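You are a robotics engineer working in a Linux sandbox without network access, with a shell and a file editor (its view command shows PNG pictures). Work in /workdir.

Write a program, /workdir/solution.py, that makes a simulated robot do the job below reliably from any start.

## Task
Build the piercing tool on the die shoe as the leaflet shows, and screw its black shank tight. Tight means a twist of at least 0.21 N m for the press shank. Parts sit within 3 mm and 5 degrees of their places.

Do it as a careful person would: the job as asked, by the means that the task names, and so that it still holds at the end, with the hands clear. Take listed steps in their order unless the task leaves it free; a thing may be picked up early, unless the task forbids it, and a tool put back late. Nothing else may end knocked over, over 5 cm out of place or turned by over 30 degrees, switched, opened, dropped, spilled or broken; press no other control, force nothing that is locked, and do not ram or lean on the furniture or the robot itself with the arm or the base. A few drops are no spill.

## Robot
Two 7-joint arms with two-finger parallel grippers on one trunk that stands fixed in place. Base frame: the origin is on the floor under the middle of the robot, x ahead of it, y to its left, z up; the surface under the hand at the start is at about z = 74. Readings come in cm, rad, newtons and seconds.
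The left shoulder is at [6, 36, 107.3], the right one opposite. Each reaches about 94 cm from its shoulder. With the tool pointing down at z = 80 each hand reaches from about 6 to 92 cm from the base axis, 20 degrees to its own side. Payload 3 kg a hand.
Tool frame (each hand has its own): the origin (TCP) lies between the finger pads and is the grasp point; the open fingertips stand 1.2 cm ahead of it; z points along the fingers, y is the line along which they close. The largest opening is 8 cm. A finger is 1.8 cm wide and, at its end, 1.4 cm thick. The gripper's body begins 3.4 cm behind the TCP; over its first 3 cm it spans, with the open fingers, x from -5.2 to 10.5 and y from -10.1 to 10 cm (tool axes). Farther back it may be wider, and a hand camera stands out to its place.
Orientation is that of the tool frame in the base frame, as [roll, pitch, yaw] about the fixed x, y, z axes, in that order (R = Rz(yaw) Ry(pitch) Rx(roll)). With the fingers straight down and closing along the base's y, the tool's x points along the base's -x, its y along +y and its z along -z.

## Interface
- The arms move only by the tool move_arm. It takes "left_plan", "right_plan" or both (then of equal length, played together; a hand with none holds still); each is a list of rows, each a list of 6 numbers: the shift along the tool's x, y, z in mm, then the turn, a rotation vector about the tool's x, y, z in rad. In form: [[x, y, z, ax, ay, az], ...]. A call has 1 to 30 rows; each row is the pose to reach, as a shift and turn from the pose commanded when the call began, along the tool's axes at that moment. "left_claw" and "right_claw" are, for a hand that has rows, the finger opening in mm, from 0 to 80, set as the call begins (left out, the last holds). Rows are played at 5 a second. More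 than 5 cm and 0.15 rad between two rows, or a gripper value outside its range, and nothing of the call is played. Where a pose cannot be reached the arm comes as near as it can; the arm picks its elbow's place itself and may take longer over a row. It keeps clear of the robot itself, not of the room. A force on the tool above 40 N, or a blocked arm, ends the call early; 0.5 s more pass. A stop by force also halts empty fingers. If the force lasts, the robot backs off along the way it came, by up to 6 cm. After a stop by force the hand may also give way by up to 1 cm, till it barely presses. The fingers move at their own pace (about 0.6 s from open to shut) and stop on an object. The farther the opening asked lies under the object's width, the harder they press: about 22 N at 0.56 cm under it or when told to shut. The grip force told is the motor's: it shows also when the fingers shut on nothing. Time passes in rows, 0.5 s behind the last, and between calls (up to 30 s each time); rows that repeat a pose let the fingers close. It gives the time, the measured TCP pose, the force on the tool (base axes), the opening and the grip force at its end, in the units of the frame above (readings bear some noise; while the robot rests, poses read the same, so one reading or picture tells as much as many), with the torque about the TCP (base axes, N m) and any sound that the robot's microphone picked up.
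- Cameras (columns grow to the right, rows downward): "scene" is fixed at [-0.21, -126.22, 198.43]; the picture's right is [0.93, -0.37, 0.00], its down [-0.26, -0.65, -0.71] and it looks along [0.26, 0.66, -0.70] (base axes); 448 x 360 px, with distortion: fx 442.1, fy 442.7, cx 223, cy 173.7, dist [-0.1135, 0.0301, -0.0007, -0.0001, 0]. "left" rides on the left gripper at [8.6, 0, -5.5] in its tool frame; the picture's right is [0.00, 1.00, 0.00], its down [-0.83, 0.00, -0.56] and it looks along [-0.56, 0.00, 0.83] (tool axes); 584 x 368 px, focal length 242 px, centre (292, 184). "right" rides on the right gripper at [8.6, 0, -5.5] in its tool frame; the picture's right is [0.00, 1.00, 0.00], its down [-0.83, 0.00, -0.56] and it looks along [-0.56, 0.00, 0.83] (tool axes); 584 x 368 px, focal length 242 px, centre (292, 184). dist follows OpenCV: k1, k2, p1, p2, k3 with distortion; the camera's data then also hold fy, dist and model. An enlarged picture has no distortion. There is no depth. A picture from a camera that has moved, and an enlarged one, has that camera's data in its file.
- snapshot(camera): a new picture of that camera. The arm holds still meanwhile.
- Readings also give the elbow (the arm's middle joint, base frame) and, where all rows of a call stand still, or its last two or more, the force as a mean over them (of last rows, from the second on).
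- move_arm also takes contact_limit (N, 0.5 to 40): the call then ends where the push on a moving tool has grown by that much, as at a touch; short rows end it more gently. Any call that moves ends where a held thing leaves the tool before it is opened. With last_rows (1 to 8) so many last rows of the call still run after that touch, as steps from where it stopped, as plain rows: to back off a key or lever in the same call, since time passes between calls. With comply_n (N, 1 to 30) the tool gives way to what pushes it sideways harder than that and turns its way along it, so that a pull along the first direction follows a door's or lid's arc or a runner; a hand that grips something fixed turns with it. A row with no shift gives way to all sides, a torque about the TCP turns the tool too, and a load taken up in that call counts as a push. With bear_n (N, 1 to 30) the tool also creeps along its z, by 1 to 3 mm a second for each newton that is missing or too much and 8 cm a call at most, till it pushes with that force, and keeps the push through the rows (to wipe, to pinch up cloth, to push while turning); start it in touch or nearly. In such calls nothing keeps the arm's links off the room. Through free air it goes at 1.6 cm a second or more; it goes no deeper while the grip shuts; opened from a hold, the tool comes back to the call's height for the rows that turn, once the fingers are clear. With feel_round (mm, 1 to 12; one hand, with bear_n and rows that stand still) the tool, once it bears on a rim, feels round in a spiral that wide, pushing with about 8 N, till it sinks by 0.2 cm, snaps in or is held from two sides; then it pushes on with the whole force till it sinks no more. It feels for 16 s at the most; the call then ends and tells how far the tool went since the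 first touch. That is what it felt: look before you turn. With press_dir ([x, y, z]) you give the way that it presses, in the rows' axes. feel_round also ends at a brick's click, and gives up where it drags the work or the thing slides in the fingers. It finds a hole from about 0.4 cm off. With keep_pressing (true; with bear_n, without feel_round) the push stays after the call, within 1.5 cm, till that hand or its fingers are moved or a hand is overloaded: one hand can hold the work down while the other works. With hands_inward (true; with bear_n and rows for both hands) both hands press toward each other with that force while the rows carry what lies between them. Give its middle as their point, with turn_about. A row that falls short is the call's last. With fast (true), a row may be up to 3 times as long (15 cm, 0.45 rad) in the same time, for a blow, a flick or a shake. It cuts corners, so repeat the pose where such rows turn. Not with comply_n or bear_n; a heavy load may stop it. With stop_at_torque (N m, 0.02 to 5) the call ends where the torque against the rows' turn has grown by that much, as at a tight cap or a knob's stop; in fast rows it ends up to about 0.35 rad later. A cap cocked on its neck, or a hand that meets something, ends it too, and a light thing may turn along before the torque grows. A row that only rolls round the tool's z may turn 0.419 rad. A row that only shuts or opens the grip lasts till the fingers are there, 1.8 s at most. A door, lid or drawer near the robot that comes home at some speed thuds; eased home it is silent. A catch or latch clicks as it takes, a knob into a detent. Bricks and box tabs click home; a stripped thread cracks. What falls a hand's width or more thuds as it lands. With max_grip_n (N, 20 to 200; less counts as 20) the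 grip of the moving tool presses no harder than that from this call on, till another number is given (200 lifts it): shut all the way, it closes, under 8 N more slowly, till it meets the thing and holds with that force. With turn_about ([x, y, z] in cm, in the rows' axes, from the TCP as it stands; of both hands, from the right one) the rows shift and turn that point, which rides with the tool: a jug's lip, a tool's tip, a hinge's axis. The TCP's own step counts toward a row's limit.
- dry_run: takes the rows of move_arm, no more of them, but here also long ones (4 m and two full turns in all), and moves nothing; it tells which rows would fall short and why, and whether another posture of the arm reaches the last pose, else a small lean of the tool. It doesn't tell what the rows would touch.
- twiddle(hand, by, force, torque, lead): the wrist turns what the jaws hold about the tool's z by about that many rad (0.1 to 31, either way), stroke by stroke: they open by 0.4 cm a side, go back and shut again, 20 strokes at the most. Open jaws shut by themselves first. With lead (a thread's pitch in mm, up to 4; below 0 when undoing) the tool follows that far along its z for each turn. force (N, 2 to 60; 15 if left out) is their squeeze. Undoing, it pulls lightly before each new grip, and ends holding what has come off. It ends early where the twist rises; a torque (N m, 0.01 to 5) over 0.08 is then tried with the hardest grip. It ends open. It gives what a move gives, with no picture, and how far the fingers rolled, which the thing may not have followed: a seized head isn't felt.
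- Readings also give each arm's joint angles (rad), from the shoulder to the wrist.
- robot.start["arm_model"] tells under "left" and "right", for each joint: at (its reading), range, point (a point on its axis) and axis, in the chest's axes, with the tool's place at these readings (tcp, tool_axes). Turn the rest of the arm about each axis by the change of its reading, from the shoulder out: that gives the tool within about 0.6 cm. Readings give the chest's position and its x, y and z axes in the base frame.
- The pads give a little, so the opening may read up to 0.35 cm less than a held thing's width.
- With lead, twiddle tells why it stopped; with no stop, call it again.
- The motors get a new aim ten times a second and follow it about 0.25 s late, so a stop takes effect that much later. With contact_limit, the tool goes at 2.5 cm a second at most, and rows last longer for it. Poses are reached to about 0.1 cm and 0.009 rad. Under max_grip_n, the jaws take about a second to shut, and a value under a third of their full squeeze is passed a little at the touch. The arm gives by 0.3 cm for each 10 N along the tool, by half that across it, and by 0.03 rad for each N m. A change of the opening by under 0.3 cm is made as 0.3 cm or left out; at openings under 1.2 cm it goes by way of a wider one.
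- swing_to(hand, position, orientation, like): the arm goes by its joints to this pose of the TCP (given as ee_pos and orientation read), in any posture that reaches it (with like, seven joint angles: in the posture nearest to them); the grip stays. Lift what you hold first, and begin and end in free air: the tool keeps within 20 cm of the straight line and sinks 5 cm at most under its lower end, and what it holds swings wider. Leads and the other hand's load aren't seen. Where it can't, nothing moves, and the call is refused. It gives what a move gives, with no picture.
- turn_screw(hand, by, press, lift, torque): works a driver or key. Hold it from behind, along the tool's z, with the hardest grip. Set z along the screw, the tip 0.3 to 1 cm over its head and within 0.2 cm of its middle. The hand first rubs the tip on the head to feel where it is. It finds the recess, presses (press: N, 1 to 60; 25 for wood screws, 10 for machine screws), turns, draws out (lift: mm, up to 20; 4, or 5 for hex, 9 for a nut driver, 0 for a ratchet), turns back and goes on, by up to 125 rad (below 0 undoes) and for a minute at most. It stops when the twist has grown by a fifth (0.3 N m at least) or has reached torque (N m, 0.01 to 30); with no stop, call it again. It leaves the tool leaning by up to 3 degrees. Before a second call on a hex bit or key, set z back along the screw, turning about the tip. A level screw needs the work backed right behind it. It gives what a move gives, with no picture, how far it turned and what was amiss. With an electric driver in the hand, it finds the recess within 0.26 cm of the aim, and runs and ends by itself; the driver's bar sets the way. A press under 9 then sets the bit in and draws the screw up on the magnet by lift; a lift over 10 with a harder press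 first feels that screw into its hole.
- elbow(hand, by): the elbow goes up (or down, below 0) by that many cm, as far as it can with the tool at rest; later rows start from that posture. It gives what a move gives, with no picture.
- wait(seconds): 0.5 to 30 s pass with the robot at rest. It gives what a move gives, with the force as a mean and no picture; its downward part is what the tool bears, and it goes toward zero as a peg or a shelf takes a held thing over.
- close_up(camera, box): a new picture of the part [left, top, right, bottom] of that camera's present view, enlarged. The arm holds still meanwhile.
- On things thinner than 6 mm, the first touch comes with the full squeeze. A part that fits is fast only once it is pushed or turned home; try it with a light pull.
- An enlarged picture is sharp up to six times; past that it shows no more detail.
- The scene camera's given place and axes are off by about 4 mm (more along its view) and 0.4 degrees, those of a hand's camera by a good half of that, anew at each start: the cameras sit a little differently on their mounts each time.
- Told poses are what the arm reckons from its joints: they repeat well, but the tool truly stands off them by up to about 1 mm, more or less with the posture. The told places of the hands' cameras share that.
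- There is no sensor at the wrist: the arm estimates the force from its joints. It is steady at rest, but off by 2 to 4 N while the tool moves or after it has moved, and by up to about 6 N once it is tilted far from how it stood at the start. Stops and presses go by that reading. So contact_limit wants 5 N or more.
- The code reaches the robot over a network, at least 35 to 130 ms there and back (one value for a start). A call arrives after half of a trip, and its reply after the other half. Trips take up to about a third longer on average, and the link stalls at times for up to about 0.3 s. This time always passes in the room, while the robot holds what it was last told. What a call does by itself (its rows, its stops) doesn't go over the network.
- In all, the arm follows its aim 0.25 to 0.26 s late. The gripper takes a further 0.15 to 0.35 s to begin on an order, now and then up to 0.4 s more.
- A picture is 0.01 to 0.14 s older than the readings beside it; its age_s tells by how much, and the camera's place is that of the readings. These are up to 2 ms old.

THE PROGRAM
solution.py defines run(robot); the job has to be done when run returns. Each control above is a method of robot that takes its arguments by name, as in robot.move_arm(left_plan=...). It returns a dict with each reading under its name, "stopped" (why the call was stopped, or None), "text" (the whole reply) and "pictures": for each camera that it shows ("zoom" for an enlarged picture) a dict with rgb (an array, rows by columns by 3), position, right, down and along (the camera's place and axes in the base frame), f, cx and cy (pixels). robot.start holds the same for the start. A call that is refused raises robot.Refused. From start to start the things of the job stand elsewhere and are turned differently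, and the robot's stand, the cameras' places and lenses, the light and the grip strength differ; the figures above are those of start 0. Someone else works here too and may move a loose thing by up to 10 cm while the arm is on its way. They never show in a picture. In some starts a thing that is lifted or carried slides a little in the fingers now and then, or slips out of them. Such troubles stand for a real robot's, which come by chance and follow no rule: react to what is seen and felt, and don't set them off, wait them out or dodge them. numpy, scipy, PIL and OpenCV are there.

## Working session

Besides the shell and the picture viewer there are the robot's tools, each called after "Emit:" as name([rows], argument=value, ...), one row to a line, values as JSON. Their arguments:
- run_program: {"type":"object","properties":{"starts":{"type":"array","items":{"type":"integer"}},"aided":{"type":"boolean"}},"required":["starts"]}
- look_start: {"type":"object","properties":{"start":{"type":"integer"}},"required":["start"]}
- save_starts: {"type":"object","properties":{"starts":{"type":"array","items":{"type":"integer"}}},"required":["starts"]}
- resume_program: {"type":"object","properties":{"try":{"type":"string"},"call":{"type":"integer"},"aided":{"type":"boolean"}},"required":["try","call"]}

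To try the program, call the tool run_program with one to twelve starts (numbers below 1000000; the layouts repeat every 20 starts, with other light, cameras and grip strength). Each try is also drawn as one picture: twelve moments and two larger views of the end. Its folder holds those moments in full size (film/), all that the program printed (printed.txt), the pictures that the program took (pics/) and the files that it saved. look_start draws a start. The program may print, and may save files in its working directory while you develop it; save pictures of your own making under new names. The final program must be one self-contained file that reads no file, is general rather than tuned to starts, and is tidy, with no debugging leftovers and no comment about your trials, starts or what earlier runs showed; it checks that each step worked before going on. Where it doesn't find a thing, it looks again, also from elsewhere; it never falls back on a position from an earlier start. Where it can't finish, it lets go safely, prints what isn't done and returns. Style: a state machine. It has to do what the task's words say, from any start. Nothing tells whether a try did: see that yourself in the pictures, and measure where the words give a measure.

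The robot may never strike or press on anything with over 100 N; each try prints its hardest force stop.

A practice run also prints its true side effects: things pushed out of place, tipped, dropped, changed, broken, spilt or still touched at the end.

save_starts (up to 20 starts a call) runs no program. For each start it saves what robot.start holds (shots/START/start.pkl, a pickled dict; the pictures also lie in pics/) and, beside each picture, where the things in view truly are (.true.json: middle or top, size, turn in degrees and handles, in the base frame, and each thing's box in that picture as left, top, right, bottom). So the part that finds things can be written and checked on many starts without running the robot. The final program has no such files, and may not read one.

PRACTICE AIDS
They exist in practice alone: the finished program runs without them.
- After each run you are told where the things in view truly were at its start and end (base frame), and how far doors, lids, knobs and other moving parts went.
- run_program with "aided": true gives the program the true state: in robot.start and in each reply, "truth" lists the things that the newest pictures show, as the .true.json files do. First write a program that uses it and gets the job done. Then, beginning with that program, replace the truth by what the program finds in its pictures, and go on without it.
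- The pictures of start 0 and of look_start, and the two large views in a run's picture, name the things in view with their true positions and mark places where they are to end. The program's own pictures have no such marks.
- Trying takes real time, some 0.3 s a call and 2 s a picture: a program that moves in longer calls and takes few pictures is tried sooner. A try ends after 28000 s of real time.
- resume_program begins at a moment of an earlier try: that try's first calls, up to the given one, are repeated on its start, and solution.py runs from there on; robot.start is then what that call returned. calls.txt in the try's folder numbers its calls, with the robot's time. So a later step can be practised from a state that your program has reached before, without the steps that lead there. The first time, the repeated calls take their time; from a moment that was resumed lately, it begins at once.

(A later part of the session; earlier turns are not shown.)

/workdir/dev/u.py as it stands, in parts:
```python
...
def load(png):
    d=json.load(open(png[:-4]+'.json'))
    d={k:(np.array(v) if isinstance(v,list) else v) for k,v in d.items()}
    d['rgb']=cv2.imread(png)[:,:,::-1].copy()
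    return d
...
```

```bash
cd /workdir && cat src/f_job.py
```

```text
# ------------------------------------------------------------------------------------- the job


class Setback(Exception):
    """A step did not work out; the job goes on after a fresh look."""


class Job:
    """A state machine: each state is a method that returns the next one."""

    MOST_SETBACKS = 8       # in one step of the leaflet

    def __init__(self, robot):
        self.robot = robot
        self.hands = [Hand(robot, "left"), Hand(robot, "right")]
        self.hand = None        # the hand at work; the other one is parked
        self.bench = Bench()
        self.steps = list(STEPS)
        self.grasp = None       # how the part being worked on is taken
        self.grip = None        # its pose in the tool frame, while it is held
        self.spin = 0.0         # the turn about its own axis with which it goes in
        self.setbacks = []

    def run(self):
        state = self.survey
        while state:
            state = self.step(state)

    def step(self, state):
        try:
            return state()
        except (Setback, self.robot.Refused) as setback:
            self.setbacks.append(str(setback))
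            if state == self.give_up:
                return None
            return self.recover if len(self.setbacks) <= self.MOST_SETBACKS else self.give_up

    @property
    def part(self):
        return self.grasp and self.grasp.part

    @property
    def others(self):
        return self.bench.besides(self.part)

    # ---- getting about

    def route(self, goal):
        """Up, across as low as the things on the way allow, and down to the goal."""
        hand = self.hand
        skin, things = gripper_skin(round(hand.opening))[::2], self.bench.things
        if self.grip is not None:
            skin, things = np.r_[skin, apply(self.grip, self.part.kind.shape.creases[0])], self.others
        for height in self.bench.top + np.arange(9, 42, 1.5):
            ends = [raised_to(pose, max(height, pose[2, 3])) for pose in (hand.aim, goal)]
            swept = [apply(pose, skin) for pose in hand.between(ends[1:], 2.5, 0.2, ends[0])]
            if all(points[:, 2].min() > self.bench.top + 8 and self.bench.gaps(points, things).min() > 1.8
                   for points in swept):
                break
        return [*ends, goal]

    def go(self, *poses, **options):
        if not self.hand.move(*poses, **options):
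            raise Setback("the arm was stopped on its way")
        if self.grip is not None and not self.holding():
            raise Setback(f"the {self.part.kind.name} slipped out")

    def travel(self, goal):
        self.go(*self.route(goal), settle=1)

    def reaches(self, goal):
        return self.hand.reaches(self.route(goal))

    def park(self, hand):
        hand.park(self.bench.top + 30)

    def rise(self, height, **options):
        """Goes straight up, if the TCP is less high than that over the table."""
        aim = self.hand.aim
        return self.hand.move(raised_to(aim, max(aim[2, 3], self.bench.top + height)), **options)

    def use(self, hand):
        if self.hand not in (None, hand):
            self.park(self.hand)
        self.hand = hand
        if hand.shoe is not None:
            correction = hand.shoe @ inverse(self.bench.shoe.pose)
            for thing in self.bench.things:
                thing.pose = correction @ thing.pose
            self.bench.top = hand.shoe[2, 3]

    # ---- looking

    def shoot_from(self, x, y, pitch, height=40):
        """A picture of the table from a camera at that place, the fingers cut off."""
        hand = self.hand
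        leaning = tool_pose((0, 0, 0), 0, pitch)
        hand.move(shifted(leaning, (x, y, self.bench.top + height) - apply(leaning, hand.mount[:3, 3])), settle=2)
        return hand, hand.picture((110, 20, 474, 250))

    def sweep(self):
        """Pictures of the whole table."""
        shots = []
        stations = [(36, 0.42), (52, 0.42), (53, 0.08)]
        for hand in sorted(self.hands, key=lambda hand: hand is not self.hand):
            self.use(hand)
            self.rise(30)
            shots += [self.shoot_from(x, hand.sign * 36, pitch) for x, pitch in stations]
            shots += [self.shoot_from(x, hand.sign * 12, pitch) for x, pitch in stations[::-1]]
        return shots

    def survey(self):
        for hand in self.hands:
            self.park(hand)
        self.shots = self.sweep()
        self.take_stock(self.shots, (SHOE, LEAFLET))
        if not self.bench.all_of(SHOE):
            raise Setback("the die shoe was not found")
        return self.calibrate

    def calibrate(self):
        """Each hand looks at the shoe's holes from several sides, to learn where its camera truly sits."""
        for hand in sorted(self.hands, key=lambda hand: hand is not self.hand):
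            self.use(hand)
            shoe, shots = self.bench.shoe.pose, []
            for yaw, pitch, height in ((0, 0.55, 18), (-1.6, 0, 17), (0, 0, 12), (1.1, 0, 17), (0, -0.2, 17)):
                pose = tool_pose(shoe[:3, 3] + height * Z, hand.bearing(shoe) + yaw, pitch)
                hand.move(pose, settle=3)
                for side in (-1, 1):
                    holes = apply(shoe, np.array([(side * x, 0, 2.8) for x in (PUNCH_X[1], PILLAR_X[1])]))
                    shots.append((hand.picture(hand.box_round(holes, 2.0)), hand.pose))
            if not hand.calibrate(shots, shoe):
                raise Setback("the die shoe could not be measured")
            self.bench.shoe.pose, self.bench.top = hand.shoe, hand.shoe[2, 3]
        self.take_stock(self.shots, self.bench.lacking())
        places = np.array([thing.middle[:2] for thing in self.bench.things if thing.kind is not LEAFLET])
        self.bench.area = places.min(0), places.max(0)
        return self.next_step

    def look_at(self, thing):
        """Close views of a thing from where the hand is."""
        if thing.kind.round:
            return [self.hand.look(thing.outline, 1.2)]
        along = thing.kind.shape.creases[0, :, 0]
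        return [self.hand.look(thing.outline[side * along > -1], 0.8) for side in (-1, 1)]

    def measure(self, thing, reach):
        """Looks closely at a loose thing and updates its pose."""
        sighting = Sighting(thing, self.look_at(thing), self.bench.besides(thing))
        turns = thing.lying or not thing.kind.round
        sighting.search([X, Y], reach, Z, turns * reach / thing.kind.shape.extent)
        lean = 0.02 if thing.kind is PILLAR else 0.002
        sighting.refine([0.3, 0.3, 0.03, lean, lean, 0.05 * turns])
        if sighting.score < 0.35:
            raise Setback(f"the {thing.kind.name} is not where it was")
        thing.pose = sighting.pose

    def holding(self):
        return self.grip is not None and -0.8 < self.hand.opening - self.part.kind.width < 0.5

    def measure_grip(self):
        """Looks at how the part sits between the fingers."""
        kind = self.part.kind
        view = self.hand.look(Thing(kind, self.hand.pose @ self.grip).outline, 1.0)
        squash = np.diag([1, min(1, (self.hand.opening + 0.1) / kind.width) if kind is SPRING else 1, 1, 1])
        across, closing, along = view.tool[:3, :3].T
        sighting = Sighting(Thing(kind, view.tool @ squash @ self.grip), [view])
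        sighting.search([across, along], 0.8, closing, 0.1)
        sighting.refine([0.2, 0.03, 0.2, 0.005, 0.05, 0.005], view.tool)
        if sighting.score < 0.35:
            raise Setback(f"the {kind.name} is not seen in the fingers")
        self.grip = inverse(view.tool @ squash) @ sighting.pose

    # ---- picking

    def next_step(self):
        if not self.steps:
            return self.finish
        kind = self.steps[0][0]
        seat = self.bench.seat(*self.steps[0])
        for part in self.bench.all_of(kind):
            if part.loose and norm((part.pose - seat)[:2, 3]) < 0.6 and not part.lying:
                self.grasp = Grasp(part, SEAT, tool_pose(kind.grip * Z))
                return self.check
        if self.steps[0] == (PILLAR, PILLAR_X[0]):
            for part in self.bench.things:
                if part.loose and part.kind is not PILLAR and self.bench.will_be_hemmed_in(part):
                    if self.choose([part], MOVE):
                        return self.approach
        parts = [part for part in self.bench.all_of(kind) if part.loose]
        if not parts:
            raise Setback(f"no {kind.name} was found")
        if self.choose(parts) or self.choose(self.in_the_way(parts[0]), MOVE):
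            return self.approach
        raise Setback(f"there is no way to take the {kind.name}")

    def in_the_way(self, part):
        """The loose things without which there would be room to take this part."""
        return [thing for thing in self.bench.besides(part) if thing.loose and thing.distance(part.middle) < 14
                and self.bench.free_grasps(part, self.bench.besides(part, thing))]

    def choose(self, parts, aim=None):
        """Settles on a hand and a grasp for one of these parts; False if there is none."""
        options = []
        for part in parts:
            for grasp in self.bench.free_grasps(part, self.bench.besides(part)):
                if aim and grasp.aim == SEAT:
                    grasp.aim = aim
                for hand in self.hands:
                    cost = grasp.cost + hand.strain(grasp.pose) + 0.25 * (hand is not self.hand)
                    if grasp.aim == SEAT:
                        cost += hand.strain(tool_pose(self.bench.seat(*self.steps[0])[:3, 3]))
                    options.append((cost, hand, grasp))
        for _, hand, grasp in sorted(options, key=lambda option: option[0])[:30]:
            self.use(hand)
            if self.reaches(grasp.pose):
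                self.grasp = grasp
                return True
        return False

    def approach(self):
        pose = self.grasp.pose
        self.hand.set_fingers(self.grasp.opening)
        self.travel(tool_pose(np.r_[pose[:2, 3], max(self.bench.top + 15, pose[2, 3] + 7)], tool_angles(pose)[0]))
        self.measure(self.part, 1.0)
        return self.take

    def take(self):
        hand, part = self.hand, self.part
        self.go(shifted(self.grasp.pose, 4.5 * Z), settle=1)
        self.measure(part, 0.5)
        pose = self.grasp.pose
        pose = tool_pose(pose[:3, 3], *tool_angles(pose)[:2] * (1, part.lying))
        self.go(shifted(pose, 3 * Z))
        self.go(pose, shift=0.5, contact_limit=12)
        hand.set_fingers(0, max_grip_n=20 if part.kind is SPRING else 200)
        self.grip = inverse(hand.pose @ spin(-self.grasp.skew)) @ part.pose
        self.grip[1, 3] -= apply(self.grip, self.grasp.tool[2, 3] * Z)[1]
        self.go(shifted(hand.aim, 3.5 * Z), shift=0.8)
        return self.carry if self.grasp.aim == SEAT else self.put_down

    # ---- putting

    def let_go(self):
        hand = self.hand
        hand.set_fingers(self.part.kind.width + SLACK)
        self.grip = None
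        back = hand.pose @ make_pose(-2 * Z)
        self.go(back, raised_to(back, max(self.bench.top + 17.5, back[2, 3] + 4)), shift=2.5, settle=1)

    def put_down(self):
        """Sets the part down where it can be taken well: upright if it was scooped up, else as it was."""
        hand, part, bench = self.hand, self.part, self.bench
        self.measure_grip()
        lying = part.lying and self.grasp.aim != STAND
        if self.grasp.aim == STAND and self.grip[0, 2] < 0:
            self.grip = self.grip @ make_pose(part.kind.shape.height * Z, turn(0, np.pi))
        options = []
        for cost, pose in bench.spots(part, lying):
            cost += hand.strain(pose @ inverse(self.grip))
            if lying:
                cost += hand.strain(tool_pose(pose[:3, 3], heading(-pose[:3, 2]), SCOOP))
            options.append((cost, pose))
        rated = []
        for cost, pose in sorted(options, key=lambda option: option[0])[:400]:
            tool = self.setting_down(pose)
            cost += bench.crowding(tool, part.kind.width + SLACK, self.others, 0.8)
            if cost < np.inf:
                later = bench.free_grasps(Thing(part.kind, pose), self.others + bench.finished_tool(part.kind))
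                rated.append((cost + min([grasp.cost for grasp in later if grasp.aim != MOVE] + [9]), tool, pose))
            if len(rated) == 25:
                break
        for _, tool, pose in sorted(rated, key=lambda option: option[0]):
            if self.reaches(tool):
                self.travel(shifted(tool, 1.2 * Z))
                hand.move(shifted(tool, -0.1 * Z), shift=0.25, contact_limit=8)
                part.pose = pose
                self.let_go()
                return self.next_step
        raise Setback(f"there is no room to put the {part.kind.name} down")

    def setting_down(self, pose):
        """The tool pose that sets the held part down there; a short part is left to settle by itself."""
        tool = pose @ inverse(self.grip)
        if apply(tool, gripper_skin(4.0))[:, 2].min() < self.bench.top + 0.3 and tool_angles(tool)[1] > 0.9:
            tool = tool_pose(tool[:3, 3], tool_angles(tool)[0], 0.87)
        return shifted(tool, max(0, self.bench.top + 0.15 - apply(tool, gripper_skin(4.0))[:, 2].min()) * Z)

    def home(self):
        """The tool pose in which the held part sits in its seat."""
        kind, x = self.steps[0]
        seat = self.bench.seat(kind, x)
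        if kind in (PUNCH, SHANK):
            holder = self.bench.all_of(HOLDER)[0]
            seat[:2, 3] += (holder.pose - self.bench.shoe.pose)[:2, 3]
        return seat @ spin(self.spin) @ inverse(self.grip)

    def carry(self):
        hand, kind, bench = self.hand, self.part.kind, self.bench
        options = []
        for self.spin in np.arange(24) * np.pi / 12 if kind.round else (0, np.pi):
            pose = bench.lowest_clear(self.home(), kind, self.others)
            cost = bench.crowding(pose, kind.width + SLACK, self.others, 0.2) + hand.strain(pose) + pose[2, 3]
            options.append((cost + 0.3 * abs(tool_angles(pose)[0]), self.spin, pose))
        for _, self.spin, pose in sorted(options, key=lambda option: option[0])[:6]:
            if self.reaches(pose):
                self.travel(shifted(self.home(), (kind.entry - kind.seat + 2.0) * Z))
                return self.screw if kind is SHANK else self.insert
        return self.put_down

    def line_up(self):
        """Brings the part just over its hole or pillar; returns the tool pose in which they meet."""
        kind = self.part.kind
        self.measure_grip()
        entry = shifted(self.home(), (kind.entry - kind.seat) * Z)
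        self.go(shifted(entry, 1.1 * Z))
        self.go(shifted(entry, 0.4 * Z))
        return entry

    def push(self, goal, force):
        """Moves on toward the goal, down, until the tool presses with that force."""
        hand = self.hand
        hand.move(goal, shift=0.2, contact_limit=max(5.0, force - hand.read("ft_force")[2]))
        hand.move(hand.pose)

    def insert(self):
        hand, part = self.hand, self.part
        for _ in range(3):
            entry = self.line_up()
            end = self.bench.lowest_clear(self.home(), part.kind, self.others)
            hand.move(end, shift=0.35, contact_limit=12)
            if part.kind is BUTTON and hand.pose[2, 3] < entry[2, 3] - 0.2:
                self.push(shifted(end, -1.5 * Z), 30)
            if hand.pose[2, 3] < end[2, 3] + 0.5:
                part.pose = self.bench.seat(*self.steps[0])
                self.let_go()
                return self.check
            self.go(shifted(entry, 1.8 * Z), shift=0.8, settle=1)
        raise Setback(f"the {part.kind.name} does not go in")

    def check(self):
        part = self.part
        sighting = Sighting(part, self.look_at(part), self.others).search([Z], 2.0)
        sighting.refine([0.05, 0.05, 0.2, 0.01, 0.01, 0.005 * (not part.kind.round)])
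        if sighting.score < 0.35:
            raise Setback(f"the {part.kind.name} is not in its place")
        above = sighting.pose[2, 3] - part.pose[2, 3]
        part.pose = sighting.pose
        if above > 0.25:
            raise Setback(f"the {part.kind.name} is not home")
        part.built_in = True
        self.steps.pop(0)
        self.setbacks = []
        return self.next_step

    def screw(self):
        hand = self.hand
        entry = self.line_up()
        hand.move(shifted(entry, -0.6 * Z), shift=0.15, contact_limit=7)
        for _ in range(5):
            hand.note(self.robot.twiddle(hand=hand.side, by=31, force=22, torque=0.3, lead=1.5))
        self.part.pose = self.bench.seat(*self.steps[0])
        self.let_go()
        return self.check

    # ---- when something goes wrong

    def recover(self):
        """Gets the hand clear and takes a fresh look."""
        hand = self.hand
        if any(hand.shoe is None for hand in self.hands):
            return self.survey
        if self.holding():
            self.rise(17, shift=1.0)
            return self.put_down
        place = hand.pose[:3, 3]
        self.grip = None
        hand.set_fingers(max(hand.opening, self.grasp.opening if self.grasp else 0))
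        self.park(hand)
        x = min(place[0] - 6, self.bench.shoe.pose[0, 3] + 8)
        self.take_stock([self.shoot_from(max(x, 30), place[1] + dy, 0.35) for dy in (-9, 9)])
        if self.bench.lacking():
            self.take_stock(self.sweep())
        return self.next_step

    def give_up(self):
        print("Not done:", ", ".join(kind.name for kind, _ in self.steps), "-", self.setbacks[-1])

    def finish(self):
        self.park(self.hand)


def run(robot):
    Job(robot).run()
```

```bash
cd /workdir && cat dev/hooks.py dev/aid.py dev/u.py mk.sh res.sh lg.sh fits.py; ls runs
```

```text
# ======================================================================= dev hooks
import pickle, time, traceback, sys
np.set_printoptions(precision=2, suppress=True, linewidth=200)
_LOG = open('log.txt', 'w')
_SIGHT = []
def log(*a):
    print(*a, file=_LOG, flush=True)
def _fmt(T):
    return f"{T[:3,3]} rv{Rotation.from_matrix(T[:3,:3]).as_rotvec()*100}"
class Spy:
    def __init__(s, robot):
        s.r = robot; s.start = robot.start; s.Refused = robot.Refused; s.n = 0; s.truth = robot.start.get('truth'); s.t = 0
    def __getattr__(s, name):
        f = getattr(s.r, name)
        def call(**k):
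            try: o = f(**k)
            except s.Refused as e: log('REFUSED', name, e); print('refused', e); s.n += 1; raise
            s.n += 1
            if o.get('truth'): s.truth = o['truth']
            s.t = o.get('time', s.t)
            side = k.get('hand') or ('left' if 'left_plan' in k else 'right')
            opts = {a: b for a, b in k.items() if not a.endswith('_plan')}
            if name == 'dry_run':
                if 'every row' not in o['text']: log(f'    #{s.n} dry {side}', o['text'][:150])
            elif name in ('close_up', 'snapshot'):
                for p in o['pictures'].values(): p['n'] = s.n; p['truth'] = o.get('truth')
            else:
                extra = [l for l in o['text'].split('\n') if not l.startswith(('time', 'left_', 'right_', 'chest', 'left joints', 'right joints'))]
                extra = [l.replace('; the commanded pose now lies on the row\'s line, as far along as the tool got', '').replace('the force on the tool changed by as much as was asked', 'contact') for l in extra]
                T = make_pose(o[side + '_ee_pos'], Rotation.from_euler('xyz', o[side + '_orientation']).as_matrix())
                log(f"    #{s.n} {o['time']:.0f}s {name if name!='move_arm' else ''} {side[0]} {opts or ''} p{T[:3,3]} a{tool_angles(T)*(1,100,100)} F{np.array(o[side+'_ft_force'])} T{np.array(o[side+'_torque'])} o{o[side+'_opening']} g{o[side+'_gripper_force']} el{o[side+'_elbow'][2]:.0f}", *extra)
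            return o
        return call
_refine = Sighting.refine
def refine(self, spread, frame=None):
    before = self.__dict__.get('first')
    out = _refine(self, spread, frame)
    if sys._getframe(1).f_code.co_name not in ('calibrate',):
        d = self.pose[:3, 3] - self.first[:3, 3]
        rv = Rotation.from_matrix(self.pose[:3, :3] @ inverse(self.first[:3, :3])).as_rotvec()
        log(f"  SEE {sys._getframe(1).f_code.co_name} {self.kind.name} sc {self.score:.2f} n {[e.shape[1] for _, e in self.shown]} at {self.pose[:3,3]} d {d} r {rv*100}")
        for k, (v, e) in enumerate(self.shown[:2]):
            im = v.rgb[:, :, ::-1].copy()
            for u in v.project(apply(self.pose, e[0])): cv2.circle(im, tuple(np.round(u * 16).astype(int)), 14, (0, 255, 0), -1, cv2.LINE_AA, 4)
            cv2.putText(im, f"{JOB.robot.n} {sys._getframe(1).f_code.co_name} {self.score:.2f}", (3, 18), 0, .6, (255, 255, 0), 2)
            cv2.imwrite(f'fit_{JOB.robot.n:04d}_{k}.jpg', im)
    return out
Sighting.refine = refine
_sinit = Sighting.__init__
def sinit(self, thing, *a, **k):
    self.first = thing.pose; _sinit(self, thing, *a, **k)
Sighting.__init__ = sinit
_cal = Hand.calibrate
def cal(self, *a):
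    ok = _cal(self, *a); log('CAL', self.side, ok, 'mount', self.mount[:3, 3], 'off', self.offset, 'lens', _fmt(self.lens), 'shoe', _fmt(self.shoe) if ok else None); return ok
Hand.calibrate = cal
_mg = Job.measure_grip
def mg(self, *a):
    g = self.grip.copy(); ok = _mg(self, *a)
    log('  GRIP', self.grip[:3, 3], 'was', g[:3, 3], 'turn', Rotation.from_matrix(self.grip[:3, :3] @ g[:3, :3].T).as_rotvec() * 100)
    return ok
Job.measure_grip = mg
_view_of = Hand.view_of
VIEWS = []
def view_of(self, picture):
    v = _view_of(self, picture); VIEWS.append((picture.get('n'), self.side, v.camera, v.tool, v.opening, v.focal, v.centre)); return v
Hand.view_of = view_of
NAMES = {'guide pillar': PILLAR, 'die button': BUTTON, 'bronze pillar collar': COLLAR, 'red rubber spring': SPRING, 'piercing punch': PUNCH, 'yellow stripper plate': STRIPPER,
         'punch plate': HOLDER, 'blue top plate': TOP, 'press shank': SHANK, 'die shoe': SHOE, 'pillar block': BLOCK, 'leaflet': LEAFLET}
def true_thing(t):
    k = NAMES[t['name']]; yaw = np.radians(t['yaw'])
    if k is LEAFLET:
        R = turn(yaw, 0, np.radians(60)); foot = np.array([t['centre'][0], t['centre'][1], 74]) - turn(yaw) @ (0, 9.65, 0)
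        return Thing(k, make_pose(foot + R @ (0, 15.3, -8), R))
    R = turn(yaw, np.radians(t['tilt']))
    return Thing(k, make_pose(np.array(t['centre']) - R[:, 2] * k.shape.height / 2, R))
import io, base64, zlib
RESUME = None
class _P(pickle.Pickler):
    def persistent_id(s, o):
        if isinstance(o, Kind): return ('g', [k for k, v in globals().items() if v is o][0])
        if isinstance(o, Spy): return ('robot',)
        if isinstance(o, type) and globals().get(o.__name__) is o and o.__module__ == Job.__module__: return ('g', o.__name__)
        if isinstance(o, np.ndarray) and o.size > 100000: return ('zeros', o.shape)
class _U(pickle.Unpickler):
    def persistent_load(s, p):
        return globals()[p[1]] if p[0] == 'g' else s.robot if p[0] == 'robot' else np.zeros(p[1], np.uint8)
SNAPS = {}
def snap(job, state):
    b = io.BytesIO(); _P(b, 4).dump((job, state.__name__)); SNAPS.setdefault(job.robot.n, zlib.compress(b.getvalue()))
def run(robot):
    global JOB
    spy = Spy(robot)
    if RESUME:
        u = _U(io.BytesIO(zlib.decompress(base64.b64decode(RESUME[1])))); u.robot = spy; spy.n = RESUME[0]
        job, name = u.load(); state = getattr(job, name)
        spy.start = {**job.hands[0].reading, **robot.start, 'pictures': {h.side: h.whole_view for h in job.hands}}
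        for k, v in Job(spy).__dict__.items(): job.__dict__.setdefault(k, v)
        for h in job.hands:
            for k, v in Hand(spy, h.side).__dict__.items(): h.__dict__.setdefault(k, v)
            if 'left_ee_pos' in robot.start: h.reading = robot.start
    else:
        job = Job(spy); state = job.survey
    JOB = job
    t0 = time.time()
    try:
        while state:
            log(f'STATE {state.__name__} {job.part.kind.name + " " + job.grasp.aim if job.part else ""} #{job.robot.n} real {time.time()-t0:.0f} cpu {time.process_time():.0f}')
            snap(job, state)
            if STOP and STOP(job, state): break
            state = job.step(state) if hasattr(job, 'step') else state()
    except Exception as e:
        log(traceback.format_exc()); print('FAILED', repr(e))
    pickle.dump(VIEWS, open('views.pkl', 'wb')); pickle.dump(SNAPS, open('snaps.pkl', 'wb'))
STOP = lambda job, state: len(job.setbacks) > 3
_Sinit = Setback.__init__
def _si(self, *a): _Sinit(self, *a); log('SETBACK', *a); print('setback', JOB.robot.n, *a)
Setback.__init__ = _si
def take_stock(self, shots, kinds=None):
    seen = {}
    for hand, pic in shots:
        hand.view_of(pic)
        for t in pic['truth'] or []:
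            if t['name'] in NAMES: seen[t['name'], round(t['centre'][0]), round(t['centre'][1])] = t
    if not self.bench.things or kinds: pickle.dump([(h.side, p['n'], p['truth']) for h, p in shots], open('survey.pkl', 'wb'))
    else:
        for t in self.robot.snapshot(camera='scene')['truth']:
            if t['name'] in NAMES: seen[t['name'], round(t['centre'][0]), round(t['centre'][1])] = t
    for t in seen.values():
        new = true_thing(t)
        if kinds and new.kind not in kinds: continue
        old = self.bench.all_of(new.kind)
        if any(norm(o.middle - new.middle) < 0.6 and (o.built_in or o.lying == new.lying) for o in old): continue
        if new.kind.round and abs(t['tilt'] - 90) > 30: new.pose = new.kind.resting(np.r_[new.middle[:2], new.outline[:, 2].min()])
        if not new.kind.round and t['tilt'] > 170: new.pose = new.kind.resting(np.r_[new.middle[:2], new.outline[:, 2].min()], np.radians(t['yaw']))
        if len(old) < max(1, len(new.kind.seats)): self.bench.things.append(new); continue
        gone = [o for o in old if o.loose and not any(norm(true_thing(u).middle - o.middle) < 0.6 for u in seen.values() if u is not t)]
        if gone:
            o = self.part if self.part in gone else min(gone, key=lambda o: norm(o.middle - new.middle)); o.pose = new.pose
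            log('REFOUND', t); print('refound', t['name'], t['centre'], t['tilt'])
Job.take_stock = take_stock
import numpy as np, cv2, json, glob, pickle
def load(png):
    d=json.load(open(png[:-4]+'.json'))
    d={k:(np.array(v) if isinstance(v,list) else v) for k,v in d.items()}
    d['rgb']=cv2.imread(png)[:,:,::-1].copy()
    return d
def proj(pic,P):
    d=np.asarray(P,float)-pic['position']
    z=d@pic['along']
    return np.stack([pic['cx']+pic['f']*(d@pic['right'])/z, pic['cy']+pic['f']*(d@pic['down'])/z],-1)
def ortho(pic,c,z,half,res):
    xs=np.arange(-half[0],half[0],res)+c[0]; ys=np.arange(-half[1],half[1],res)+c[1]
    X,Y=np.meshgrid(xs,ys,indexing='ij')
    uv=proj(pic,np.stack([X,Y,X*0+z],-1)).astype(np.float32)
    return cv2.remap(pic['rgb'],uv[...,0]-.5,uv[...,1]-.5,cv2.INTER_LINEAR)
def save(name,rgb): cv2.imwrite(name,np.ascontiguousarray(rgb[:,:,::-1]))
def grid(ims,n,size=None):
    if size: ims=[cv2.resize(i,size,interpolation=cv2.INTER_AREA) for i in ims]
    h=max(i.shape[0] for i in ims); w=max(i.shape[1] for i in ims)
    ims=[np.pad(i,((0,h-i.shape[0]),(0,w-i.shape[1]),(0,0))) for i in ims]
    ims=ims+[ims[0]*0]*(-len(ims)%n)
    return np.vstack([np.hstack(ims[i:i+n]) for i in range(0,len(ims),n)])
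#!/bin/bash
# usage: mk.sh [extra dev files]; "mk.sh final" builds without hooks
cd /workdir
cat src/[a-z]_*.py > solution.py
if [ "$1" != final ]; then cat dev/hooks.py "$@" >> solution.py; fi
python3 -m py_compile solution.py && wc -l solution.py
#!/bin/bash
# usage: res.sh TRY CALL [dev files]: builds solution.py that resumes from that state snapshot
cd /workdir; t=$1; c=$2; shift; shift
./mk.sh "$@"
python3 - "$t" "$c" <<'PY' >> solution.py
import pickle,base64,sys,glob
d=glob.glob(f'runs/{sys.argv[1]}*')[0]
s=pickle.load(open(d+'/snaps.pkl','rb')); c=int(sys.argv[2])
print(f"RESUME = ({c}, {base64.b64encode(s[c])!r})")
PY
#!/bin/bash
# lg.sh RUN lo hi : log lines between call numbers
awk -v lo=$2 -v hi=$3 '{ if (match($0,/#[0-9]+/)) n=substr($0,RSTART+1,RLENGTH-1)+0; if (n>=lo && n<=hi) print }' /workdir/runs/$1*/log.txt | sed -e 's/ T\[[^]]*\]//' -e 's/  */ /g' | cut -c1-${4:-200}
import sys,glob,cv2,numpy as np
sys.path.insert(0,'/workdir/dev'); from u import *
d=glob.glob(f'/workdir/runs/{sys.argv[1]}*')[0]; lo=int(sys.argv[2]); hi=int(sys.argv[3])
fs=[f for f in sorted(glob.glob(d+'/fit_*.jpg')) if lo<=int(f.split('fit_')[1][:4])<=hi]
n=int(sys.argv[4]) if len(sys.argv)>4 else 3
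cv2.imwrite('/workdir/pics/m.png',grid([cv2.imread(f) for f in fs],n,(438,276) if len(fs)>6 else None)); print(len(fs))
002_start1
003_start0
004_start0
005_start9
006_start9
007_start16
008_start5
009_start5
010_start5
011_start5
012_start5
013_start5
014_start5
015_start5
016_start5
017_start0
017_start12
018_start0
```

```bash
cd /workdir && ls runs/018_start0 runs/018_start0/film; ./lg.sh 018_start0 95 150 260
```

```text
runs/018_start0:
calls.txt
film
film.png
fit_0066_0.jpg
fit_0068_0.jpg
fit_0075_0.jpg
fit_0083_0.jpg
fit_0087_0.jpg
fit_0089_0.jpg
fit_0096_0.jpg
fit_0104_0.jpg
fit_0109_0.jpg
fit_0109_1.jpg
fit_0112_0.jpg
fit_0112_1.jpg
fit_0117_0.jpg
fit_0144_0.jpg
fit_0171_0.jpg
fit_0198_0.jpg
log.txt
pics
printed.txt
snaps.pkl
solution.py
survey.pkl
views.pkl

runs/018_start0/film:
00_0s.png
01_11s.png
02_28s.png
03_42s.png
04_62s.png
05_76s.png
06_96s.png
07_108s.png
08_130s.png
09_146s.png
10_182s.png
11_199s.png
 #95 126s r p[ 42.09 -17.83 81.63] a[-0.79 0.5 -0.46] F[-1.4 -0.6 1.2] o2.28 g21.3 el137
STATE insert die button seat #95 real 112 cpu 7
 SEE measure_grip die button sc 0.80 n [153] at [ 42.12 -17.81 78.94] d [ 0.03 0.01 -0.11] r [-0.49 -0.55 0.02]
 GRIP [-0.05 0.02 2.73] was [-0.04 -0. 2.63] turn [-0.04 -0.74 -0.02]
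 #97 127s r p[ 41.97 -17.77 80.82] a[-0.78 0.7 0.16] F[-1. 0.8 0.1] o2.28 g22.3 el137
 #98 128s r p[ 42.03 -17.84 80.11] a[-0.79 0.7 0.16] F[ 0.1 -1.1 1.1] o2.28 g21.4 el136
 #99 130s r {'contact_limit': 12} p[ 42.07 -17.81 78.98] a[-0.78 0.7 0.16] F[-0.3 -0.8 2.7] o2.28 g21.9 el136 stopped in row 5 (right hand): contact
 #100 132s r {'contact_limit': 27.3} p[ 42.06 -17.77 78.03] a[-0.79 0.5 -0.06] F[1.5 0.6 0.8] o2.28 g22.0 el135 stopped in row 11 (right hand): contact
 #101 133s r p[ 42.06 -17.78 78.03] a[-0.79 0.5 -0.06] F[1.2 0.7 0.9] o2.28 g21.7 el135
 #102 134s r {'right_claw': 30.999999999999996} p[ 41.97 -17.74 78.05] a[-0.78 0.7 0.06] F[0.8 1. 1.2] o3.08 g0.1 el135
 #103 136s r p[ 41.97 -17.73 91.58] a[-0.78 0.7 0.16] F[-0.9 0.1 3.1] o3.08 g0.1 el140
STATE check die button seat #103 real 128 cpu 8
 SEE check die button sc 0.51 n [181] at [ 42.02 -17.77 75.79] d [-0.01 0.02 0.07] r [-0.54 0.44 -0. ]
STATE next_step die button seat #104 real 129 cpu 8
STATE approach yellow stripper plate move #105 real 130 cpu 8
 #106 138s r {'right_claw': 52.0} p[ 41.97 -17.74 91.56] a[-0.78 0.7 0.06] F[-0.9 0.1 2.9] o5.2 g0.0 el140
 #107 140s r p[ 56.17 -10.54 89. ] a[-1.28 -0.2 -0.66] F[-0.3 -1.1 0.6] o5.2 g0.1 el135
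 SEE measure yellow stripper plate sc 0.90 n [235, 261] at [ 56. -10.5 74.15] d [-0.13 -0.05 -0.01] r [0.09 0.03 0.41]
STATE take yellow stripper plate move #109 real 133 cpu 8
 #110 142s r p[ 56.02 -10.56 80.02] a[-1.27 0.2 -0.16] F[-0.5 1. 2.3] o5.2 g0.0 el131
 SEE measure yellow stripper plate sc 0.89 n [235, 244] at [ 56.01 -10.49 74.14] d [ 0.02 0.01 -0.01] r [0.05 0.02 0.17]
 #113 144s r p[ 56.12 -10.57 78.54] a[-1.27 0.4 -0.16] F[-0.8 1.1 1.5] o5.2 g0.1 el130
 #114 146s r {'contact_limit': 12} p[ 56.03 -10.51 75.43] a[-1.27 0.4 -0.16] F[0. 1.2 0.5] o5.2 g0.1 el128
 #115 147s r {'right_claw': 0.0, 'max_grip_n': 200} p[ 56. -10.54 75.47] a[-1.27 0.4 -0.04] F[1.4 1. 0.2] o4.0 g22.2 el128
 #116 148s r p[ 55.95 -10.53 79.02] a[-1.27 0.4 -0.16] F[-0.1 0.6 -5. ] o4.0 g21.9 el130
STATE put_down yellow stripper plate move #116 real 142 cpu 9
 SEE measure_grip yellow stripper plate sc 0.85 n [384] at [ 55.96 -10.47 77.64] d [ 0.03 0.01 -0.01] r [ 0.18 0.01 -0.12]
 GRIP [0.04 0.03 1.34] was [0.04 0. 1.33] turn [-0.04 0.18 0.12]
 #118 dry right right hand would fall short: row 4, 5, 6, 7, 8, 9 (row 4: joint 7 at its end (1 is at the shoulder); short by 0.1 cm and 0.192 rad; another posture of
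 #119 dry right right hand would fall short: row 4, 5, 6, 7, 8, 9 (row 4: joint 7 at its end (1 is at the shoulder); short by 0.0 cm and 0.192 rad; another posture of
 #120 dry right right hand would fall short: row 4, 5, 6, 7, 8, 9 (row 4: joint 7 at its end (1 is at the shoulder); short by 0.2 cm and 0.175 rad; another posture of
 #121 dry right right hand would fall short: row 4, 5, 6, 7, 8, 9 (row 4: joint 7 at its end (1 is at the shoulder); short by 0.3 cm and 0.157 rad; another posture of
 #122 dry right right hand would fall short: row 4, 5, 6, 7, 8, 9 (row 4: joint 7 at its end (1 is at the shoulder); short by 0.3 cm and 0.14 rad; another posture of 
 #123 dry right right hand would fall short: row 4, 5, 6, 7, 8, 9 (row 4: joint 7 at its end (1 is at the shoulder); short by 0.1 cm and 0.209 rad; another posture of
 #124 dry right right hand would fall short: row 4, 5, 6, 7, 8, 9 (row 4: joint 7 at its end (1 is at the shoulder); short by 0.2 cm and 0.209 rad; another posture of
 #125 dry right right hand would fall short: row 4, 5, 6, 7, 8, 9 (row 4: joint 7 at its end (1 is at the shoulder); short by 0.3 cm and 0.14 rad; another posture of 
 #126 dry right right hand would fall short: row 4, 5, 6, 7, 8, 9 (row 4: joint 7 at its end (1 is at the shoulder); short by 0.3 cm and 0.227 rad; another posture of
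 #127 dry right right hand would fall short: row 4, 5, 6, 7, 8, 9 (row 4: joint 7 at its end (1 is at the shoulder); short by 0.0 cm and 0.175 rad; another posture of
 #128 dry right right hand would fall short: row 4, 5, 6, 7, 8, 9 (row 4: joint 7 at its end (1 is at the shoulder); short by 0.1 cm and 0.192 rad; another posture of
 #129 dry right right hand would fall short: row 4, 5, 6, 7, 8, 9 (row 4: joint 7 at its end (1 is at the shoulder); short by 0.1 cm and 0.14 rad; another posture of 
 #130 dry right right hand would fall short: row 4, 5, 6, 7, 8, 9 (row 4: joint 7 at its end (1 is at the shoulder); short by 0.3 cm and 0.209 rad; another posture of
 #131 dry right right hand would fall short: row 4, 5, 6, 7, 8, 9 (row 4: joint 7 at its end (1 is at the shoulder); short by 0.6 cm and 0.227 rad; another posture of
 #132 dry right right hand would fall short: row 4, 5, 6, 7, 8, 9 (row 4: joint 7 at its end (1 is at the shoulder); short by 0.3 cm and 0.227 rad; another posture of
 #133 dry right right hand would fall short: row 4, 5, 6, 7, 8, 9 (row 4: joint 7 at its end (1 is at the shoulder); short by 0.2 cm and 0.122 rad; another posture of
 #134 dry right right hand would fall short: row 4, 5, 6, 7, 8, 9 (row 4: joint 7 at its end (1 is at the shoulder); short by 0.3 cm and 0.14 rad; another posture of 
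 #135 dry right right hand would fall short: row 4, 5, 6, 7, 8, 9 (row 4: joint 7 at its end (1 is at the shoulder); short by 0.2 cm and 0.122 rad; another posture of
 #136 dry right right hand would fall short: row 4, 5, 6, 7, 8, 9 (row 4: joint 7 at its end (1 is at the shoulder); short by 0.0 cm and 0.192 rad; another posture of
 #137 dry right right hand would fall short: row 4, 5, 6, 7, 8, 9 (row 4: joint 7 at its end (1 is at the shoulder); short by 0.3 cm and 0.262 rad; another posture of
 #138 dry right right hand would fall short: row 4, 5, 6, 7, 8, 9 (row 4: joint 7 at its end (1 is at the shoulder); short by 0.2 cm and 0.175 rad; another posture of
 #139 dry right right hand would fall short: row 4, 5, 6, 7, 8, 9 (row 4: joint 7 at its end (1 is at the shoulder); short by 0.2 cm and 0.157 rad; another posture of
 #140 dry right right hand would fall short: row 4, 5, 6, 7, 8, 9 (row 4: joint 7 at its end (1 is at the shoulder); short by 0.2 cm and 0.209 rad; another posture of
 #141 dry right right hand would fall short: row 4, 5, 6, 7, 8, 9 (row 4: joint 7 at its end (1 is at the shoulder); short by 0.4 cm and 0.227 rad; another posture of
 #142 dry right right hand would fall short: row 4, 5, 6, 7, 8, 9 (row 4: joint 7 at its end (1 is at the shoulder); short by 0.1 cm and 0.209 rad; another posture of
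SETBACK there is no room to put the yellow stripper plate down
STATE recover yellow stripper plate move #142 real 176 cpu 17
 #143 162s r p[ 56.03 -10.49 91.09] a[-1.27 0.4 -0.16] F[-1.4 0.1 -3.1] o4.0 g22.1 el136
STATE put_down yellow stripper plate move #143 real 181 cpu 17
 SEE measure_grip yellow stripper plate sc 0.83 n [389] at [ 56.04 -10.45 89.74] d [-0. 0. -0.] r [ 0.04 0.06 -0.03]
 GRIP [0.04 0.03 1.34] was [0.04 0.03 1.34] turn [0.04 0.05 0.03]
 #145 dry right right hand would fall short: row 4, 5, 6, 7, 8, 9 (row 4: joint 7 at its end (1 is at the shoulder); short by 0.2 cm and 0.192 rad; another posture of
 #146 dry right right hand would fall short: row 4, 5, 6, 7, 8, 9 (row 4: joint 2, 7 at its end (1 is at the shoulder); short by 0.2 cm and 0.192 rad; another posture
 #147 dry right right hand would fall short: row 4, 5, 6, 7, 8, 9 (row 4: joint 2, 7 at its end (1 is at the shoulder); short by 0.2 cm and 0.175 rad; another posture
 #148 dry right right hand would fall short: row 4, 5, 6, 7, 8, 9 (row 4: joint 2, 7 at its end (1 is at the shoulder); short by 0.2 cm and 0.157 rad; another posture
 #149 dry right right hand would fall short: row 4, 5, 6, 7, 8, 9 (row 4: joint 2, 7 at its end (1 is at the shoulder); short by 0.2 cm and 0.14 rad; another posture 
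 #150 dry right right hand would fall short: row 4, 5, 6, 7, 8, 9 (row 4: joint 2, 7 at its end (1 is at the shoulder); short by 0.3 cm and 0.192 rad; another posture
```

View /workdir/start0/pics/000_scene.png

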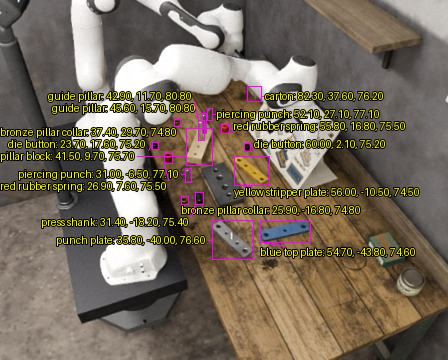

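```bash
cd /workdir && python3 -c "
import pickle,numpy as np
s=pickle.load(open('shots/0/start.pkl','rb'))
for side in ('left','right'):
    m=s['arm_model'][side]
    print(side); 
    for k in m: print(' ',k,m[k])
    print(s[side+'_joint angles'])
"; grep -n "#143\|#116" -A0 runs/018_start0/log.txt | head; sed -n 110,120p runs/018_start0/calls.txt | cut -c1-300
```

```text
left
  at [0.18064, 0.10943, 0.08901, 2.09562, -0.01169, 0.93811, 0.27402]
  range [[-2.86234, 2.86234], [-1.72788, 1.72788], [-2.86234, 2.86234], [0.10472, 3.03687], [-2.86234, 2.86234], [-0.57596, 3.12414], [-3.64774, 2.07694]]
  point [[6.0, 36.0, 0.0], [6.0, 36.0, 0.0], [9.39, 35.38, 31.41], [17.3, 33.19, 30.51], [51.79, 23.52, 14.42], [51.79, 23.52, 14.42], [60.25, 21.12, 3.71]]
  axis [[0.0, 0.0, -1.0], [0.1797, 0.9837, 0.0], [-0.1074, 0.0196, -0.994], [0.2658, 0.964, -0.0097], [-0.7753, 0.2198, 0.5922], [0.2725, 0.9622, -0.0003], [0.0011, 0.0, 1.0]]
  slides [False, False, False, False, False, False, False]
  tcp [60.24, 21.12, -6.29]
  tool_axes [[-1.0, 0.002, 0.0011], [0.002, 1.0, 0.0], [-0.0011, 0.0, -1.0]]
[0.182, 0.11, 0.089, 2.096, -0.012, 0.937, 0.274]
right
  at [0.05777, 0.00384, 0.01833, 2.07048, 0.0, 1.06709, 0.07662]
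  range [[-2.86234, 2.86234], [-1.72788, 1.72788], [-2.86234, 2.86234], [0.10472, 3.03687], [-2.86234, 2.86234], [-0.57596, 3.12414], [-3.64774, 2.07694]]
  point [[6.0, -36.0, 0.0], [6.0, -36.0, 0.0], [6.12, -35.99, 31.6], [14.35, -35.37, 31.57], [51.85, -32.5, 20.27], [51.85, -32.5, 20.27], [60.63, -31.83, 9.57]]
  axis [[0.0, 0.0, 1.0], [-0.0578, 0.9983, 0.0], [0.0038, 0.0002, 1.0], [-0.0761, 0.9971, 0.0001], [0.8734, 0.0667, -0.4824], [-0.0761, 0.9971, 0.0], [0.0002, 0.0, -1.0]]
  slides [False, False, False, False, False, False, False]
  tcp [60.63, -31.83, -0.43]
  tool_axes [[-1.0, 0.0004, -0.0002], [0.0004, 1.0, 0.0], [0.0002, 0.0, -1.0]]
[0.058, 0.003, 0.017, 2.07, 0.0, 1.066, 0.077]
98:    #116 148s  r  p[ 55.95 -10.53  79.02] a[-1.27  0.4  -0.16] F[-0.1  0.6 -5. ] T[-0.1   0.13 -0.08] o4.0 g21.9 el130
99:STATE put_down yellow stripper plate move #116 real 142 cpu 9
--
129:    #143 162s  r  p[ 56.03 -10.49  91.09] a[-1.27  0.4  -0.16] F[-1.4  0.1 -3.1] T[-0.01 -0.12 -0.01] o4.0 g22.1 el136
130:STATE put_down yellow stripper plate move #143 real 181 cpu 17
110 142.4 s move_arm
111 142.5 s close_up
112 142.6 s close_up
113 143.6 s move_arm
114 145.6 s move_arm
115 146.8 s move_arm
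116 148.4 s move_arm
117 148.5 s close_up
118 156.2 s dry_run
119 156.4 s dry_run
120 156.5 s dry_run
```

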